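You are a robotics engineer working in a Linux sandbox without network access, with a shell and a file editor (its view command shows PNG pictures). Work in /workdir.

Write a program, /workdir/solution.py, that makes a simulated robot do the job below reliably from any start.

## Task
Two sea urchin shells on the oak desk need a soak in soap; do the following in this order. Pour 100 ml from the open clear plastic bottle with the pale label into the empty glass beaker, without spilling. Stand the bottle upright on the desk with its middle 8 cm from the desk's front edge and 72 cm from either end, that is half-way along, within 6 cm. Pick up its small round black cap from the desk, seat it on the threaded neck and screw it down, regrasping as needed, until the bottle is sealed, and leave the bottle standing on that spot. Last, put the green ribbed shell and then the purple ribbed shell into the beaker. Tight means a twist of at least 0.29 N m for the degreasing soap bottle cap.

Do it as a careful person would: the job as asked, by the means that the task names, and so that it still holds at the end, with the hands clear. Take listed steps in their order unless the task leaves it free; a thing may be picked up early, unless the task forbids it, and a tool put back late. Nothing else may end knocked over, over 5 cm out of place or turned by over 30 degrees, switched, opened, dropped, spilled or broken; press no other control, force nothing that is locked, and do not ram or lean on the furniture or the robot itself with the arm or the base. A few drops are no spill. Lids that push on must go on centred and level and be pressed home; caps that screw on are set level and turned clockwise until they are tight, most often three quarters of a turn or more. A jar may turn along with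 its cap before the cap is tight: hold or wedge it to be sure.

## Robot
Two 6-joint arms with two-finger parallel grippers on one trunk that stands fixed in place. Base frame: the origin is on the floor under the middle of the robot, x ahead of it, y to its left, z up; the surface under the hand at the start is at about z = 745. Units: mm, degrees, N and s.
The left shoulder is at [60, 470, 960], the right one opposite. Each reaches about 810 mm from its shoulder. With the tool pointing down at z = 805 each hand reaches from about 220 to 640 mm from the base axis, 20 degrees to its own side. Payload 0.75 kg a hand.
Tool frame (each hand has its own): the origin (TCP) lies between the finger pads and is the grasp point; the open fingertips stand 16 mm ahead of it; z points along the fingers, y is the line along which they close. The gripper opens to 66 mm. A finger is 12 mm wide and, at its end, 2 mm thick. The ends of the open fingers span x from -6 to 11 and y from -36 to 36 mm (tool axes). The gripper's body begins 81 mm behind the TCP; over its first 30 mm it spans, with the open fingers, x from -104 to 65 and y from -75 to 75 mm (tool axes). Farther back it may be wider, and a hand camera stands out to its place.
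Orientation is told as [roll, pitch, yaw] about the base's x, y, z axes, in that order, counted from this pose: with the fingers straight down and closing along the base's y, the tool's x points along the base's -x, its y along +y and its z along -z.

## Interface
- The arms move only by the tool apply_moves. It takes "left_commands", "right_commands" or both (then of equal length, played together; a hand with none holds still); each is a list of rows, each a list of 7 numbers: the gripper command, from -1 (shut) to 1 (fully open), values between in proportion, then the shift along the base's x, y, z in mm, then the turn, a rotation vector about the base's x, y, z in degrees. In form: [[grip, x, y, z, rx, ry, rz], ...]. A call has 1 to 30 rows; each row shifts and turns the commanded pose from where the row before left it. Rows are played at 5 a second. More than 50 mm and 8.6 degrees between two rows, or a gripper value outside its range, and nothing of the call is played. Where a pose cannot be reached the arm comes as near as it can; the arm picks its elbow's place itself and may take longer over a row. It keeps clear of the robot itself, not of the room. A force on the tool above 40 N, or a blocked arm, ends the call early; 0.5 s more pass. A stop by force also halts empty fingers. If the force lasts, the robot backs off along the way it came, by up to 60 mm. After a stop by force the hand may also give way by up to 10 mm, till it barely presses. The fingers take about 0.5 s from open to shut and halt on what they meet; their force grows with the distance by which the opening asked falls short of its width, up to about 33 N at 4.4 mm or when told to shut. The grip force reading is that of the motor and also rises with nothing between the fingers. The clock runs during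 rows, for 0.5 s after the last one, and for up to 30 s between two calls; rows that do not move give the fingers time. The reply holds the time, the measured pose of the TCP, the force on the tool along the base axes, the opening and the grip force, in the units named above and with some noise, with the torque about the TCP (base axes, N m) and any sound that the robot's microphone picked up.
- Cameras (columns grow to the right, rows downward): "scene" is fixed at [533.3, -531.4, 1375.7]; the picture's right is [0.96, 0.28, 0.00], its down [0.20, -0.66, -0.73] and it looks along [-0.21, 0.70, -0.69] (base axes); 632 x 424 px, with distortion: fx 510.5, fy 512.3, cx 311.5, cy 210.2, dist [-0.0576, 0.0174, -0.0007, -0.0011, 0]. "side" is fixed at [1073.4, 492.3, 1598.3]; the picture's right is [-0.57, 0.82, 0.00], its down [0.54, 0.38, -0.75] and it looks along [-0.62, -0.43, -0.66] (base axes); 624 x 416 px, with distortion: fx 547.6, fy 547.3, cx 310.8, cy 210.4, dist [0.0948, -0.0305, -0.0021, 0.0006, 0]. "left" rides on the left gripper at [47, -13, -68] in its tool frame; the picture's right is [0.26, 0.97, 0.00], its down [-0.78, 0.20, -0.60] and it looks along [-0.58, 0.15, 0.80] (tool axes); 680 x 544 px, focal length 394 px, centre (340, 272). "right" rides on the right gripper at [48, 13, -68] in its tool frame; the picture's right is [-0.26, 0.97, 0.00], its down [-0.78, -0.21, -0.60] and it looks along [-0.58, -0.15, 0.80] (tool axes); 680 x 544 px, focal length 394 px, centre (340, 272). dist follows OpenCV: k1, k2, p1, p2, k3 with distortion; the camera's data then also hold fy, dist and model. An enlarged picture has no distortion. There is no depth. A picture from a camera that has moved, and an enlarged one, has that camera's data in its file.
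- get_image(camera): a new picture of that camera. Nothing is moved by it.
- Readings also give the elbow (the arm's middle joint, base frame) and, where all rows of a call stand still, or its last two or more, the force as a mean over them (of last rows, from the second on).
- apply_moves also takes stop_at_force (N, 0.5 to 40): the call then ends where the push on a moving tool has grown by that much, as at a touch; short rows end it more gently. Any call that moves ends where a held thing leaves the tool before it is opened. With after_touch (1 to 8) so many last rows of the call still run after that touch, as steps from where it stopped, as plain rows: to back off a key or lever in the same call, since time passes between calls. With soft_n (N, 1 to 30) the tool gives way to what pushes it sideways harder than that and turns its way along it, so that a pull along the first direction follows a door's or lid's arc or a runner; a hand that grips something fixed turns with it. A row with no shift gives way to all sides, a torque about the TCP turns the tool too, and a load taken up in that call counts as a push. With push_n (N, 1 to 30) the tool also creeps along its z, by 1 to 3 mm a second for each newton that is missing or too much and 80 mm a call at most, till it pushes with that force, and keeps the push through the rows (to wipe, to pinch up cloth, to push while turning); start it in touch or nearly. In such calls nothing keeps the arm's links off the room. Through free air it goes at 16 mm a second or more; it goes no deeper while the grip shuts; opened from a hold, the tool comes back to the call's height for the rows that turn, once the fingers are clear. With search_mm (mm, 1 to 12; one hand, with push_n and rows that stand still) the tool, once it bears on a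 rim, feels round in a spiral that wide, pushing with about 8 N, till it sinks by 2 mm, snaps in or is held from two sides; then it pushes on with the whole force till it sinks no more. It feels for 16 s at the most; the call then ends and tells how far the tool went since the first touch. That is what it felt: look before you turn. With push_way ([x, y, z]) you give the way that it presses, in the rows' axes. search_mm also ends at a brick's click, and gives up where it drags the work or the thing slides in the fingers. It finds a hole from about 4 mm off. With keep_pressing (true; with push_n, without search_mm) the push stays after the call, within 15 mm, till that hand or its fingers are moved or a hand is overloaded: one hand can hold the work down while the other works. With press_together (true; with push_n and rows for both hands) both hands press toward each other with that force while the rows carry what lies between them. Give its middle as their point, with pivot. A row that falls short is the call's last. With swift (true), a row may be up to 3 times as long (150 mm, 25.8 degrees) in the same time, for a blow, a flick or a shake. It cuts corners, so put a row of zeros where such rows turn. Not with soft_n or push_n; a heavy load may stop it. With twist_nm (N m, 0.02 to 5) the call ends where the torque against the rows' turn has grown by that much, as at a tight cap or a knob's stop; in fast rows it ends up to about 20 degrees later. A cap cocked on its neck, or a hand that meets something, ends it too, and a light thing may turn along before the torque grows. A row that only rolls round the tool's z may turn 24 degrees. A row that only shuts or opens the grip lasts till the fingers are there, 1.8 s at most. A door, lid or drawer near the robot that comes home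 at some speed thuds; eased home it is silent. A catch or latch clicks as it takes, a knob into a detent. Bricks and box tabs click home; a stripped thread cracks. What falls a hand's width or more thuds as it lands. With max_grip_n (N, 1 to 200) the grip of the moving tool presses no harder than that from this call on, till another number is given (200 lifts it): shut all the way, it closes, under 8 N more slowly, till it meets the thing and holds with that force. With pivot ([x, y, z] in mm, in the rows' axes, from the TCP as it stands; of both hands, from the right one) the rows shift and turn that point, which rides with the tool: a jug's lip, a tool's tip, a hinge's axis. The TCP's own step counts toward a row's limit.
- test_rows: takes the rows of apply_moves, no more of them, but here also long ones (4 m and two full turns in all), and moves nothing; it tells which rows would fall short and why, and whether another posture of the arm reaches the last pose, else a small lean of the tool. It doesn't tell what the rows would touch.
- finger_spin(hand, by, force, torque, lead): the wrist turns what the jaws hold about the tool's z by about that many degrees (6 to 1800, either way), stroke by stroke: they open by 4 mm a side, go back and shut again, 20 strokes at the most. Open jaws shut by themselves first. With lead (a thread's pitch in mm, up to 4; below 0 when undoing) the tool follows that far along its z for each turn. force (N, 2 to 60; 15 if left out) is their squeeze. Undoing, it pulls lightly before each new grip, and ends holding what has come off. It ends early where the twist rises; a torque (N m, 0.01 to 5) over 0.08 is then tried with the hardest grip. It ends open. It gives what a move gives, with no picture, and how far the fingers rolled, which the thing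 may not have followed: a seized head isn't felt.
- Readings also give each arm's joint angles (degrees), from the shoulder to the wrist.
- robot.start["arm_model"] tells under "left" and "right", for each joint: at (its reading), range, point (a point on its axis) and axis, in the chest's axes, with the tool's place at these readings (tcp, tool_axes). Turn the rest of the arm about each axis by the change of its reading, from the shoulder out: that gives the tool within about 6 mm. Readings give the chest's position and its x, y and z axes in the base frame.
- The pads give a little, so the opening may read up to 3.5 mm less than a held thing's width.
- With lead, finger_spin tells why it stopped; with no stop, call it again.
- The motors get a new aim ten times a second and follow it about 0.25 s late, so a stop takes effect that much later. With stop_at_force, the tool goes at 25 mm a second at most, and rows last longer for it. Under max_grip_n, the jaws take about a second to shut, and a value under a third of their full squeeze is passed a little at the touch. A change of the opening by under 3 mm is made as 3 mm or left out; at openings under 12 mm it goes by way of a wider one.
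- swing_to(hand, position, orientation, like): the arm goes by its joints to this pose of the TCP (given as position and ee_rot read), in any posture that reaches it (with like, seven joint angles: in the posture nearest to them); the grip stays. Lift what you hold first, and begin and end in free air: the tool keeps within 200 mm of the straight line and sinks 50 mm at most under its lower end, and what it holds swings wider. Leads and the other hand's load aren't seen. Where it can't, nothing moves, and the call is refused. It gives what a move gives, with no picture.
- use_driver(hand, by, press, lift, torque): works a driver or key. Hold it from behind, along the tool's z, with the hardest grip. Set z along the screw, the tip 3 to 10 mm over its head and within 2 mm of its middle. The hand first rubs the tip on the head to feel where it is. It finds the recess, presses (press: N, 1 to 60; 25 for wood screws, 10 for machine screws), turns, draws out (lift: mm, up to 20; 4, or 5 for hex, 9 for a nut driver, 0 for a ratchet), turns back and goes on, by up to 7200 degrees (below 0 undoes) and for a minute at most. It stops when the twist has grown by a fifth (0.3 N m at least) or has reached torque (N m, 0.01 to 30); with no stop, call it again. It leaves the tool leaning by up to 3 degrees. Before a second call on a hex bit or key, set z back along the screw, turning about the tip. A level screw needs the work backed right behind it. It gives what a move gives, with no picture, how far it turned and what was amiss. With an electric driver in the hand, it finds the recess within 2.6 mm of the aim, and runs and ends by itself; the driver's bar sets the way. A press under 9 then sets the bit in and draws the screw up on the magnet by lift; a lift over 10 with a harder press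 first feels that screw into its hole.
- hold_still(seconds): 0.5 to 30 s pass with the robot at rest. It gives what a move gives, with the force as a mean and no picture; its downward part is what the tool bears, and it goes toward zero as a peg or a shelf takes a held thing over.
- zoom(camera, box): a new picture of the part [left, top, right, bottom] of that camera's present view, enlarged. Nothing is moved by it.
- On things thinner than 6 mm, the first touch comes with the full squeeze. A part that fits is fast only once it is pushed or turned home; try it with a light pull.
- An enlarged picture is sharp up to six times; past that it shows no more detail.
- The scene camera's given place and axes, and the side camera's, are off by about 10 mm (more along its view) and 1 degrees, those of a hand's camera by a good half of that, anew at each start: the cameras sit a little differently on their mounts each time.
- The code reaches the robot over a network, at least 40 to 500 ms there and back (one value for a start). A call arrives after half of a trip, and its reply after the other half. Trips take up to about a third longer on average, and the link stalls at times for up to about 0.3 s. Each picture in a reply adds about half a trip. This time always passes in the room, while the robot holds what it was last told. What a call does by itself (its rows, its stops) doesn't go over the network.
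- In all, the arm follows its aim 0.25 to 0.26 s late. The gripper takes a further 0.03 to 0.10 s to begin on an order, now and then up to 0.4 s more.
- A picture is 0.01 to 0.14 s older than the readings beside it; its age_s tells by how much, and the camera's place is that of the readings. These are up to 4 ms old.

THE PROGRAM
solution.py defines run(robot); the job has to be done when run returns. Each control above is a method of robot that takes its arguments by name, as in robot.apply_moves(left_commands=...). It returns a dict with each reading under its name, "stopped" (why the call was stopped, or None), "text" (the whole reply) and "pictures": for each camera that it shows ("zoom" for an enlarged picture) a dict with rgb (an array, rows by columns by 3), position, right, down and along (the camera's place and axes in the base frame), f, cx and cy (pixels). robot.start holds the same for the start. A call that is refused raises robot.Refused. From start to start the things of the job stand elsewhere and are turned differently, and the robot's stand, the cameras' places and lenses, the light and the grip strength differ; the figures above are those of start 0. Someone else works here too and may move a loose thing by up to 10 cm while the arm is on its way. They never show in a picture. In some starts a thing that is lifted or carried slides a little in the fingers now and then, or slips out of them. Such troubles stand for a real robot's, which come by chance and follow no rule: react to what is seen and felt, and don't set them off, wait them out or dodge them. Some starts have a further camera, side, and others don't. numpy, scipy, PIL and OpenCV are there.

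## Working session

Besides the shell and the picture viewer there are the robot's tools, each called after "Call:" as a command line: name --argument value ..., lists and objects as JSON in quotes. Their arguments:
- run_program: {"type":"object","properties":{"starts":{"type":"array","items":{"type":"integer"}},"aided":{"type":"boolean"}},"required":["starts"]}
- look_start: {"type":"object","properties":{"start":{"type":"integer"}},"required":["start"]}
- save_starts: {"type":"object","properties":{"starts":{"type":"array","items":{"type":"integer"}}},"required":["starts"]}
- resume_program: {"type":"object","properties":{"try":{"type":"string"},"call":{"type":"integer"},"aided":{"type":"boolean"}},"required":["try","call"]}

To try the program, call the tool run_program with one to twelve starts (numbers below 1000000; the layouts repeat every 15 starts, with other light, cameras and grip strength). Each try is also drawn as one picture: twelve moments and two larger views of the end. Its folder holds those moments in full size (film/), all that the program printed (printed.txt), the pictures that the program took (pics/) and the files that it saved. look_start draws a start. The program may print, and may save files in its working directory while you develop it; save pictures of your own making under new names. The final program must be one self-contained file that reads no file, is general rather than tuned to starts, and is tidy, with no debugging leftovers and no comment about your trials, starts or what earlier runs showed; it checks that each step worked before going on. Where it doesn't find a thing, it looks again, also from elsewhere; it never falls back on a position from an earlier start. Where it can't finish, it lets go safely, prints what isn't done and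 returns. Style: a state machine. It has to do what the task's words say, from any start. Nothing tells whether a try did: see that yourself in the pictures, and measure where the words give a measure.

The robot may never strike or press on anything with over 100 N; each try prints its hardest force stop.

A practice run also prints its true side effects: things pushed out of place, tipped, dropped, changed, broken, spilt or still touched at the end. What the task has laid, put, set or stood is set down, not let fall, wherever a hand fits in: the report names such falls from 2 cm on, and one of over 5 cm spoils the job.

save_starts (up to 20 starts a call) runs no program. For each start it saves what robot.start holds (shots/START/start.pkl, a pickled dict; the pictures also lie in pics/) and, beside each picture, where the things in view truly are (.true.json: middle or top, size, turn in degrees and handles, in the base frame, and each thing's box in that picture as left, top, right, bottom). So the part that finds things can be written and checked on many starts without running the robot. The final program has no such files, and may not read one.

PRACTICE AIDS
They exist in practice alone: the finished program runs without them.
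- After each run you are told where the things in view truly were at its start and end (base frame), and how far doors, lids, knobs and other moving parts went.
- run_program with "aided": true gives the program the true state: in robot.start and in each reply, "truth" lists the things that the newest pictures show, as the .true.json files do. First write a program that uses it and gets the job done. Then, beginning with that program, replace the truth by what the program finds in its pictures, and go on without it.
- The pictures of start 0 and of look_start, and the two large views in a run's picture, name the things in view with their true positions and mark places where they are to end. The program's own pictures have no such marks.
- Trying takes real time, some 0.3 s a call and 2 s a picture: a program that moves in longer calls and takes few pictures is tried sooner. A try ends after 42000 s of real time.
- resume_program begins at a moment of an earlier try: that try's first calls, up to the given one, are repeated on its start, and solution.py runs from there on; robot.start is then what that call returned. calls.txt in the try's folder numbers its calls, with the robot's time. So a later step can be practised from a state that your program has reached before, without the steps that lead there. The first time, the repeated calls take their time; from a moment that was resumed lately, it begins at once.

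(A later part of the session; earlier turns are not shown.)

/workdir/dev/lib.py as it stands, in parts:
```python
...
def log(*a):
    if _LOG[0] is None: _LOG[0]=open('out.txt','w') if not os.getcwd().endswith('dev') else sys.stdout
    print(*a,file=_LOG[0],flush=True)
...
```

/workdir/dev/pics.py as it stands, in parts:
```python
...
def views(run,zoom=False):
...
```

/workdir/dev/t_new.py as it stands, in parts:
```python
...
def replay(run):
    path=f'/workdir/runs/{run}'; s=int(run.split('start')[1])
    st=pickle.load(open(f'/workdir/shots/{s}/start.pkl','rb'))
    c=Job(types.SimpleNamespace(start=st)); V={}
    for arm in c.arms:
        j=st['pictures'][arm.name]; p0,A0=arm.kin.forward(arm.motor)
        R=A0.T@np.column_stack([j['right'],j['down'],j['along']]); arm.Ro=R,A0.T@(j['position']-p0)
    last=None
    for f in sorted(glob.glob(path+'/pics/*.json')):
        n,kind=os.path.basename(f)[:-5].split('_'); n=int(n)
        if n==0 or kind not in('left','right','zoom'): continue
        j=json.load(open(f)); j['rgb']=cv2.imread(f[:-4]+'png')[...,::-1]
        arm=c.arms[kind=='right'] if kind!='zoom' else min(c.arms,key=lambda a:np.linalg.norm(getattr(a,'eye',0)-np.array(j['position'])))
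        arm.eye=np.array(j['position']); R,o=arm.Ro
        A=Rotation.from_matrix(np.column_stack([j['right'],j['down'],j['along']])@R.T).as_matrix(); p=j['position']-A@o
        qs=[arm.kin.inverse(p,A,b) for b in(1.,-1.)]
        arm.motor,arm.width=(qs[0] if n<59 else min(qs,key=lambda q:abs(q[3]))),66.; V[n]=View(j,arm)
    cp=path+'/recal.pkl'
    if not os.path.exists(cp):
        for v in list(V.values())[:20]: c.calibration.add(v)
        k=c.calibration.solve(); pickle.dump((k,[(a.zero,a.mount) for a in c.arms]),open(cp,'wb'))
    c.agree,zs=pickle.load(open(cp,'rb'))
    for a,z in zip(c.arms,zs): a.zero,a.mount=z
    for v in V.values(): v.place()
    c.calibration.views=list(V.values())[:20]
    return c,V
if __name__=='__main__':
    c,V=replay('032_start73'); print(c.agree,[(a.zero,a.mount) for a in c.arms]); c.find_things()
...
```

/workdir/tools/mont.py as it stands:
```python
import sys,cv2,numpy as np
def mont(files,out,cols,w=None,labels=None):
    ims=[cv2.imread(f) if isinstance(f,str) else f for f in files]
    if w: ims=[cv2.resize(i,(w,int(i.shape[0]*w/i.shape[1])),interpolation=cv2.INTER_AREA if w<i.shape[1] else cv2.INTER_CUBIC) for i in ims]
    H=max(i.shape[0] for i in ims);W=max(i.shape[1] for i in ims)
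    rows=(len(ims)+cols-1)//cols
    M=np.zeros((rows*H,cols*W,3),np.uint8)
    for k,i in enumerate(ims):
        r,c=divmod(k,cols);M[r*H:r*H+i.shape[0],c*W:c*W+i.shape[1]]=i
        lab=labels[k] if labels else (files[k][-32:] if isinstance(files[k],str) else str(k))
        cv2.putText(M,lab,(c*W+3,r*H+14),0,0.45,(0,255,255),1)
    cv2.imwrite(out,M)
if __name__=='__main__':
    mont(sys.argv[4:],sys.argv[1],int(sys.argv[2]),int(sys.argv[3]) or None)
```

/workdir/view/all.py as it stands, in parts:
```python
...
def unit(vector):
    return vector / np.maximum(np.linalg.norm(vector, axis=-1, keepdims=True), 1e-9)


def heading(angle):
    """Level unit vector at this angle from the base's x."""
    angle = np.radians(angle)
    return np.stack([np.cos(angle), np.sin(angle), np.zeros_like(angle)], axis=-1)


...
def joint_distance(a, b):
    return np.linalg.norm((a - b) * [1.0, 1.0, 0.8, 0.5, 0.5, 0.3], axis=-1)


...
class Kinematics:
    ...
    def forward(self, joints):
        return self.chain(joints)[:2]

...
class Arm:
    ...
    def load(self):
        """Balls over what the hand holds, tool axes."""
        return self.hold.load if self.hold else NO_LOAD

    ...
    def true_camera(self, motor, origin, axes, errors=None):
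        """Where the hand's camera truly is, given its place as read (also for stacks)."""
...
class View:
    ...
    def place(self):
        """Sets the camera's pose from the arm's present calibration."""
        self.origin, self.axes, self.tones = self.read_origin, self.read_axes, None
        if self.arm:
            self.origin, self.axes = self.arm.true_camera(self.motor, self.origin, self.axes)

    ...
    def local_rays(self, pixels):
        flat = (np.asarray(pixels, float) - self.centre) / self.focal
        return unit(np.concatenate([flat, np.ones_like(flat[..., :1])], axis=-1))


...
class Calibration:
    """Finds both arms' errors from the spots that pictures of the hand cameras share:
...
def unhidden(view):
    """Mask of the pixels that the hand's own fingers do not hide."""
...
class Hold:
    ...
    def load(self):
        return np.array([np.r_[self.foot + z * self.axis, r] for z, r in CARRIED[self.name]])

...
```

View /workdir/view/m.png

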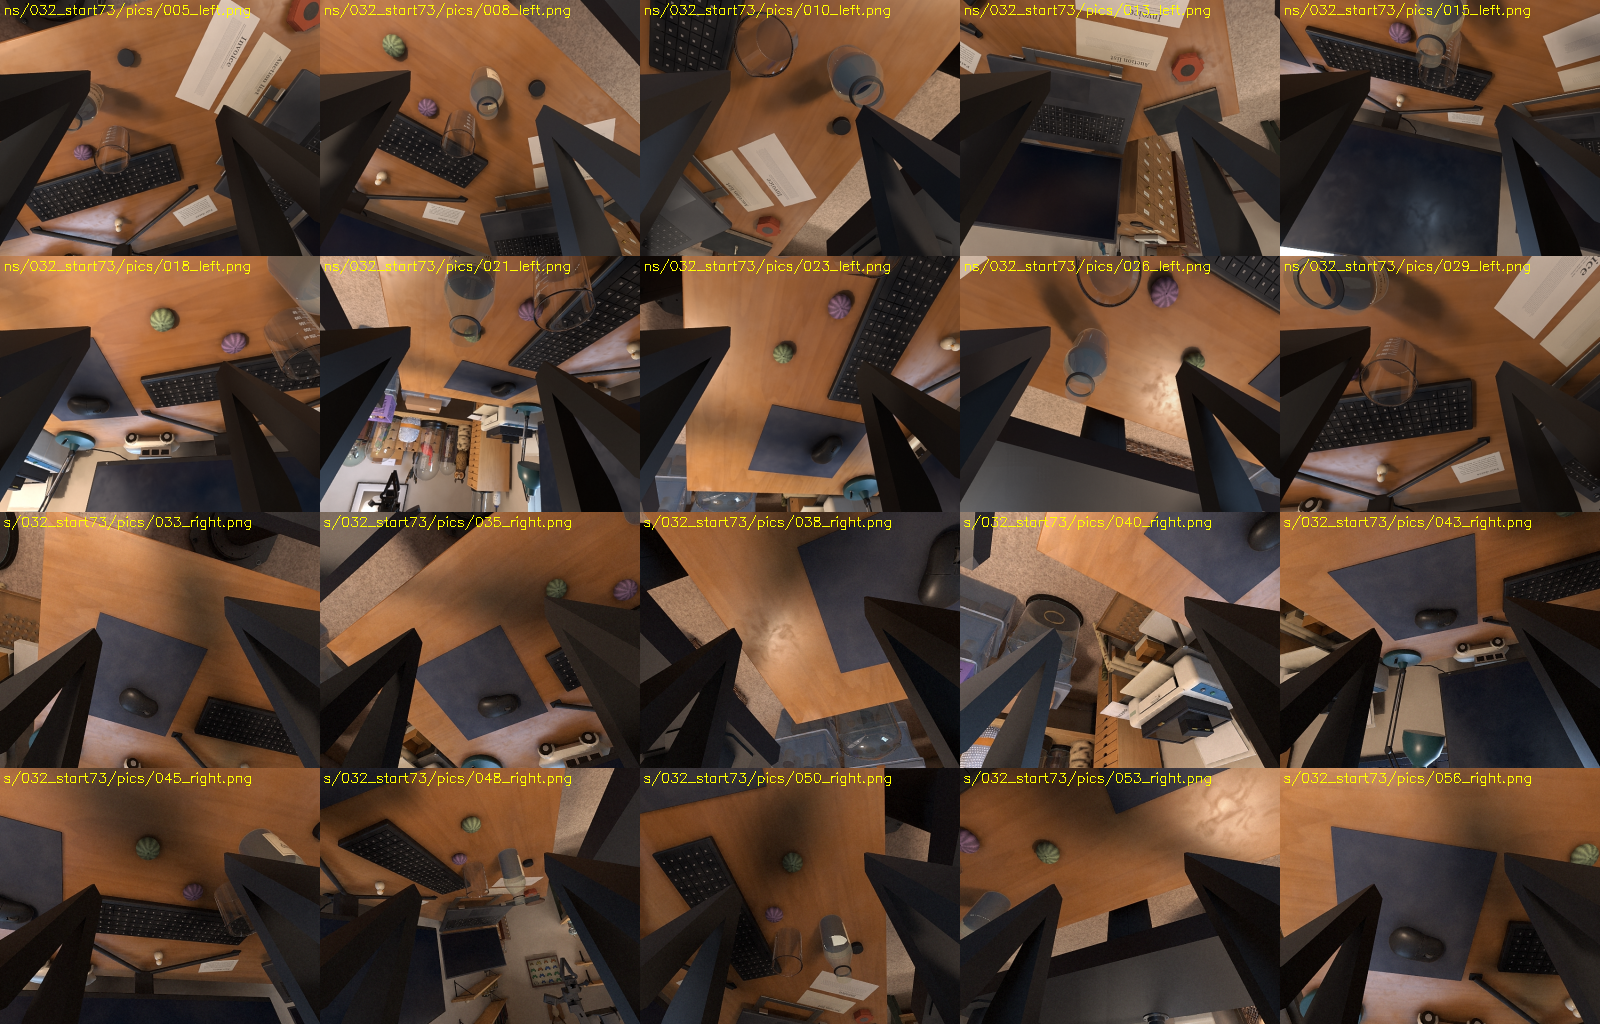

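```bash
cd /workdir/dev; sed -i 's#shots/{s}/#shots/{s%15}/#' t_new.py; cat > t_cal.py <<'EOF'
from t_new import *
import time
def feats(view,blur=0.0,clahe=2.0,mask=True,n=2500,ct=0.015,nlm=0,sigma=1.6):
    grey=cv2.cvtColor(view.rgb,cv2.COLOR_RGB2GRAY)
    if nlm: grey=cv2.fastNlMeansDenoising(grey,None,nlm,5,11)
    if clahe: grey=cv2.createCLAHE(clahe,(6,6)).apply(grey)
    if blur: grey=cv2.GaussianBlur(grey,(0,0),blur)
    sift=cv2.SIFT_create(0,contrastThreshold=ct,sigma=sigma,enable_precise_upscale=True)
    pts=sift.detect(grey,unhidden(view).astype(np.uint8) if mask else None)
    pts=sorted(pts,key=lambda p:-p.response*min(p.size,6.))[:n]
    pts,looks=sift.compute(grey,pts)
    px=np.array([p.pt for p in pts]); tip=px+heading(np.array([p.angle for p in pts]))[:,:2]*np.array([p.size for p in pts])[:,None]
    return view.local_rays(px),view.local_rays(tip),np.sqrt(looks/looks.sum(axis=1,keepdims=True))
def cands(one,other,fa,fb,ratio=0.81):
    L=fa[2]@fb[2].T; idx=np.arange(len(L)); best=L.argmax(1); first=L[idx,best]; mutual=L.max(0)[best]==first
    L[idx,best]=-1; r=(1-first)/(1-L.max(1)); g=mutual&(r<ratio)
    return fa[0][g],fb[0][best[g]],fa[1][g],fb[1][best[g]],r[g]
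def geom(one,other,C):
    a,b,ta,tb=C[0]@one.axes.T,C[1]@other.axes.T,C[2]@one.axes.T,C[3]@other.axes.T
    base=unit(other.origin-one.origin); oa,ob=np.cross(base,a),np.cross(base,b)
    miss=np.degrees(np.sum(oa*b,1)/np.maximum(np.sqrt(np.sum(oa**2+ob**2,1)),.1))
    sa,sb=np.linalg.norm(ta-a,axis=1),np.linalg.norm(tb-b,axis=1)
    scale=np.log(sa*np.linalg.norm(ob,axis=1)/(sb*np.linalg.norm(oa,axis=1)))
    mid=unit(a+b); turn=np.sum(unit(np.cross(mid,ta-a))*unit(np.cross(mid,tb-b)),1)
    conv=(a-b)@base
    return miss,scale,turn,conv
def solve(c,views,F,ratio=0.81,cache=None,gate=(9.,0.5,0.85,-0.1),reset=True):
    if reset:
        for a in c.arms: a.zero=np.zeros(6); a.mount=np.zeros(6)
    for v in views: v.place()
    cal=Calibration(c.arms); cal.views=views; cache={} if cache is None else cache
    for i,j in itertools.combinations(range(len(views)),2):
        one,other=views[i],views[j]
        if np.linalg.norm(one.origin-other.origin)<20: continue
        if (i,j) not in cache: cache[i,j]=cands(one,other,F[i],F[j],1.0)
        C=cache[i,j]; miss,scale,turn,conv=geom(one,other,C)
        k=(C[4]<ratio)&(np.abs(miss)<gate[0])&(np.abs(scale)<gate[1])&(turn>gate[2])&(conv>gate[3])&(np.linalg.norm(C[0]-C[1],axis=1)>0.01)
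        k=np.flatnonzero(k); k=k[np.argsort(C[4][k])]
        cells=(C[0][k][:,:2]//0.12)@[1,100]; rank=np.array([np.sum(cells[:m]==cells[m]) for m in range(len(k))]); k=k[np.argsort(rank,kind='stable')[:40]]
        if len(k): cal.pairs.append((np.full(len(k),i),np.full(len(k),j),C[0][k],C[1][k]))
    cal.solve(); cnt=collections.Counter(); tot=collections.Counter()
    for i,j,a,b in cal.pairs:
        one,other=views[i[0]],views[j[0]]; m=geom(one,other,(a,b,a*2,b*2))[0]; key=''.join(sorted(one.arm.name[0]+other.arm.name[0]))
        cnt[key]+=int(np.sum(np.abs(m)<.25)); tot[key]+=len(m)
    return ' '.join(f'{k} {cnt[k]}/{tot[k]}' for k in('ll','lr','rr')),np.array([np.r_[a.zero,a.mount] for a in c.arms])
if __name__=='__main__':
    c,V=replay(sys.argv[1]); views=list(V.values())[:20]
    for kw in (dict(),dict(n=1200),dict(blur=0.8,n=1200),dict(clahe=0,ct=0.006,n=1200),dict(nlm=4,n=1200)):
        t=time.time(); F=[feats(v,**kw) for v in views]; cache={}
        for ratio in (0.7,0.85):
            s,e=solve(c,views,F,ratio,cache); print(kw,ratio,s,e[1],'%.0fs'%(time.time()-t))
EOF
OMP_NUM_THREADS=1 python t_cal.py 032_start73 > /tmp/a.txt 2>&1 & OMP_NUM_THREADS=1 python t_cal.py 032_start74; wait; cat /tmp/a.txt
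```

```text
{} 0.7 ll 656/933 lr 239/437 rr 307/494 [ -0.18   0.17   0.71  -1.37   2.68  -1.73   2.24  -2.74 -15.16  -0.28   0.46  -0.  ] 6s
{} 0.85 ll 708/1260 lr 371/1047 rr 418/999 [ -0.19   0.12   0.72  -1.37   2.74  -1.7    2.55  -2.98 -15.06  -0.3    0.45  -0.  ] 6s
{'n': 1200} 0.7 ll 614/854 lr 225/423 rr 251/390 [ -0.24   0.09   0.78  -1.36   2.63  -1.78   2.7   -2.45 -14.12  -0.25   0.39  -0.01] 4s
{'n': 1200} 0.85 ll 673/1178 lr 344/937 rr 354/736 [ -0.22   0.09   0.82  -1.35   2.69  -1.69   3.07  -2.55 -14.4   -0.27   0.35  -0.  ] 4s
{'blur': 0.8, 'n': 1200} 0.7 ll 662/955 lr 298/571 rr 272/419 [ -0.18   0.11   0.6   -1.4    2.75  -1.77   2.49  -3.34 -14.36  -0.31   0.43  -0.  ] 4s
{'blur': 0.8, 'n': 1200} 0.85 ll 704/1275 lr 441/1115 rr 362/752 [ -0.19   0.1    0.7   -1.41   2.71  -1.76   2.91  -3.29 -14.86  -0.31   0.4   -0.  ] 5s
{'clahe': 0, 'ct': 0.006, 'n': 1200} 0.7 ll 647/906 lr 275/502 rr 321/477 [ -0.18   0.2    0.63  -1.35   2.75  -1.73   2.58  -3.15 -14.37  -0.31   0.4   -0.  ] 4s
{'clahe': 0, 'ct': 0.006, 'n': 1200} 0.85 ll 702/1228 lr 411/1037 rr 408/845 [ -0.18   0.17   0.64  -1.34   2.79  -1.69   2.5   -2.99 -14.15  -0.31   0.41  -0.  ] 4s
{'nlm': 4, 'n': 1200} 0.7 ll 502/704 lr 206/353 rr 271/398 [ -0.18   0.16   0.7   -1.36   2.69  -1.69   2.37  -2.55 -14.3   -0.25   0.42  -0.  ] 5s
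{'nlm': 4, 'n': 1200} 0.85 ll 572/988 lr 306/729 rr 361/637 [ -0.18   0.17   0.68  -1.36   2.73  -1.68   2.3   -2.65 -14.61  -0.26   0.45  -0.  ] 6s
{} 0.7 ll 541/857 lr 208/390 rr 183/320 [-1.83  0.09 -0.02  2.65  1.15 -0.83  0.9  -0.24 -0.32 -0.46  0.06 -0.01] 5s
{} 0.85 ll 595/1165 lr 327/904 rr 248/671 [-1.85  0.05  0.06  2.66  1.1  -0.81  0.39 -0.24 -1.04 -0.46  0.12 -0.01] 6s
{'n': 1200} 0.7 ll 489/771 lr 269/455 rr 199/324 [-1.84  0.01  0.06  2.69  1.18 -0.81  0.92 -0.27 -0.08 -0.46  0.04 -0.01] 4s
{'n': 1200} 0.85 ll 544/1083 lr 403/969 rr 283/612 [-1.89 -0.    0.15  2.71  1.12 -0.84  1.04 -0.25  0.3  -0.46  0.01 -0.01] 5s
{'blur': 0.8, 'n': 1200} 0.7 ll 557/850 lr 357/647 rr 264/446 [-1.94  0.12  0.05  2.76  1.06 -0.98  1.33 -0.3   0.79 -0.44  0.   -0.01] 5s
{'blur': 0.8, 'n': 1200} 0.85 ll 613/1143 lr 487/1261 rr 362/827 [-1.91  0.02  0.14  2.74  1.09 -0.91  1.51 -0.23  0.96 -0.44 -0.02 -0.01] 5s
{'clahe': 0, 'ct': 0.006, 'n': 1200} 0.7 ll 559/845 lr 312/572 rr 260/436 [-1.91  0.03  0.01  2.69  1.09 -0.95  1.07 -0.24  1.18 -0.45  0.05 -0.01] 4s
{'clahe': 0, 'ct': 0.006, 'n': 1200} 0.85 ll 609/1142 lr 435/1058 rr 349/769 [-1.92 -0.02  0.12  2.69  1.08 -0.91  1.26 -0.25  1.09 -0.46  0.02 -0.01] 4s
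{'nlm': 4, 'n': 1200} 0.7 ll 444/668 lr 279/497 rr 216/326 [-1.91 -0.04  0.11  2.69  1.07 -0.94  0.89 -0.13  0.54 -0.44  0.07 -0.01] 5s
{'nlm': 4, 'n': 1200} 0.85 ll 516/983 lr 374/881 rr 272/518 [-1.93 -0.08  0.12  2.71  1.07 -0.98  0.89 -0.18  1.   -0.44  0.06 -0.01] 6s
```

```bash
cd /workdir/dev; cat > t_cal2.py <<'EOF'
from t_cal import *
KW=dict(blur=0.8,n=1200)
def spread(c,later,e,gold):
    P=[]
    for E in (e,gold):
        out=[]
        for v in later:
            er=E[c.arms.index(v.arm)]; o,A=v.arm.true_camera(v.motor,v.read_origin,v.read_axes,er); p,T=v.arm.kin.forward(v.motor+er[:6])
            out.append((o+200*A[:,2],(p-o)@A))
        P.append(np.array(out))
    d=P[0]-P[1]; w=np.linalg.norm(d[:,0]-np.median(d[:,0],0),axis=1)
    return '%.1f/%.1f tip %.1f'%(np.median(w),w.max(),np.linalg.norm(d[:,1],axis=1).max())
if __name__=='__main__':
  for run in sys.argv[1:]:
    c,V=replay(run); old=np.array([np.r_[a.zero,a.mount] for a in c.arms]); views=list(V.values())[:20]; later=[]
    for v in list(V.values())[20:]:
        if v.focal[0]<500 and abs(v.motor[3])<75 and all(o.arm is not v.arm or joint_distance(o.motor,v.motor)>18 for o in later): later.append(v)
    F=[feats(v,**KW) for v in views+later]; cache={}
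    s,e=solve(c,views,F,0.8,cache); s2,gold=solve(c,views+later,F,0.8,cache)
    pickle.dump((e,gold),open(f'/workdir/runs/{run}/gold.pkl','wb'))
    print(run,len(later),'old',c.agree,spread(c,later,old,gold),'| new',spread(c,later,e,gold),s,flush=True)
EOF
OMP_NUM_THREADS=1 timeout 550 python t_cal2.py 032_start{73,75,77,79,81,83} 030_start{59,63,68,70} > /tmp/a.txt 2>&1 & OMP_NUM_THREADS=1 timeout 550 python t_cal2.py 032_start{74,76,78,80,82,84} 030_start{57,69,71,72}; wait; cat /tmp/a.txt
```

```text
032_start74 24 old 631 0.7/8.2 tip 5.7 | new 0.3/2.5 tip 1.1 ll 708/1168 lr 387/927 rr 325/608
032_start76 19 old 985 0.6/4.1 tip 3.0 | new 0.8/1.9 tip 1.7 ll 560/951 lr 653/1222 rr 394/689
032_start78 22 old 1040 0.6/2.9 tip 1.8 | new 0.3/2.1 tip 1.7 ll 639/1109 lr 530/1033 rr 439/717
032_start80 18 old 1240 0.4/5.3 tip 3.2 | new 0.4/3.0 tip 2.4 ll 618/995 lr 663/1253 rr 451/730
032_start82 21 old 1258 0.5/1.7 tip 0.8 | new 0.4/1.3 tip 1.1 ll 515/959 lr 678/1157 rr 480/704
032_start84 20 old 1850 0.4/5.0 tip 3.5 | new 0.3/2.9 tip 2.0 ll 628/1024 lr 961/1460 rr 517/787
030_start57 21 old 2945 1.9/7.5 tip 2.8 | new 1.1/5.4 tip 4.6 ll 1091/1253 lr 1069/1387 rr 675/1009
030_start69 20 old 1575 0.7/2.8 tip 1.4 | new 0.7/1.4 tip 1.0 ll 596/1008 lr 877/1528 rr 489/793
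030_start71 24 old 2804 0.6/1.0 tip 1.1 | new 0.4/0.8 tip 0.7 ll 1089/1224 lr 1190/1539 rr 548/929
030_start72 23 old 2768 1.7/6.5 tip 4.7 | new 0.8/6.7 tip 5.2 ll 1049/1198 lr 1044/1308 rr 694/1014
032_start73 14 old 505 3.4/20.5 tip 10.8 | new 0.6/1.6 tip 1.1 ll 593/1054 lr 366/876 rr 276/545
032_start75 20 old 2173 0.3/0.6 tip 0.2 | new 0.3/0.6 tip 0.3 ll 815/1012 lr 717/1110 rr 724/1098
032_start77 20 old 1718 0.5/1.8 tip 1.1 | new 0.5/1.1 tip 0.5 ll 929/1108 lr 638/961 rr 594/1002
032_start79 19 old 801 0.7/3.0 tip 2.0 | new 0.7/1.3 tip 0.9 ll 587/953 lr 551/1061 rr 406/757
032_start81 20 old 1773 0.8/3.7 tip 3.1 | new 0.7/3.8 tip 3.4 ll 981/1175 lr 648/910 rr 641/937
032_start83 22 old 1175 0.2/0.8 tip 0.5 | new 0.3/0.9 tip 0.6 ll 550/996 lr 683/1374 rr 545/897
030_start59 22 old 592 0.7/3.5 tip 1.8 | new 0.7/1.3 tip 0.7 ll 606/1094 lr 405/956 rr 421/708
030_start63 31 old 1077 0.9/1.6 tip 1.3 | new 0.3/1.0 tip 0.8 ll 651/1122 lr 588/1306 rr 475/783
030_start68 25 old 1446 0.3/0.9 tip 0.7 | new 0.3/1.1 tip 0.7 ll 637/1012 lr 758/1428 rr 501/851
030_start70 24 old 1022 0.1/2.2 tip 0.9 | new 0.2/0.7 tip 0.5 ll 777/1246 lr 520/1128 rr 396/649
```

```bash
cd /workdir/dev; cat > /tmp/t3.py <<'EOF'
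import sys; sys.path.insert(0,'/workdir/dev')
from t_cal import *
for run in ('030_start57','030_start72','032_start81','032_start80','032_start84','032_start74'):
    e,g=pickle.load(open(f'/workdir/runs/{run}/gold.pkl','rb')); print(run); print(e-g)
G=np.array([pickle.load(open(f,'rb'))[1] for f in glob.glob('/workdir/runs/*/gold.pkl')]).reshape(-1,12); print(G.mean(0),G.std(0))
EOF
python /tmp/t3.py; cd ..; python tools/mont.py view/m.png 5 320 $(ls runs/030_start72/pics/0*t.png | sed -n 3,22p)
```

```text
030_start57
[[ 0.1  -0.04 -0.08 -0.01 -0.01  0.13  2.17 -1.92  3.91 -0.11 -0.13  0.01]
 [-0.02  0.04  0.16 -0.01 -0.19  0.13 -0.35  0.03  0.71 -0.01  0.02 -0.  ]]
030_start72
[[ 0.17  0.02 -0.23 -0.    0.07  0.09  2.74 -2.81  3.86 -0.14 -0.16  0.01]
 [-0.04  0.13 -0.01 -0.04 -0.11  0.03 -0.17  0.02 -0.04  0.    0.02 -0.  ]]
032_start81
[[-0.09  0.14 -0.05  0.02  0.01 -0.09 -2.09  0.32 -2.89  0.03  0.13 -0.  ]
 [ 0.03 -0.13  0.05  0.02  0.07  0.02  0.07 -0.25 -0.81 -0.03  0.02  0.  ]]
032_start80
[[ 0.01  0.05  0.01 -0.02 -0.04  0.02  0.44 -0.19  0.66 -0.01 -0.05  0.  ]
 [-0.04  0.02 -0.13  0.04  0.09 -0.02  0.29  0.04  2.45 -0.01 -0.03  0.  ]]
032_start84
[[ 0.03 -0.03  0.05 -0.04 -0.04 -0.02 -0.08 -0.21  0.37 -0.01  0.03  0.  ]
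 [ 0.02  0.2  -0.26 -0.    0.06 -0.07  0.6  -0.51  1.92 -0.03 -0.04  0.  ]]
032_start74
[[-0.02 -0.21  0.02  0.01  0.02  0.   -0.34  0.04 -0.36  0.01  0.07  0.  ]
 [ 0.1  -0.09 -0.11 -0.06  0.09  0.08 -0.64 -0.79  0.54 -0.05  0.03  0.01]]
[-0.25 -0.02  0.03  0.34  0.56 -0.76 -1.03  1.03 -0.41  0.06  0.12 -0.02] [0.85 0.27 0.31 2.04 1.54 2.74 4.67 4.32 5.79 0.33 0.29 0.04]
```

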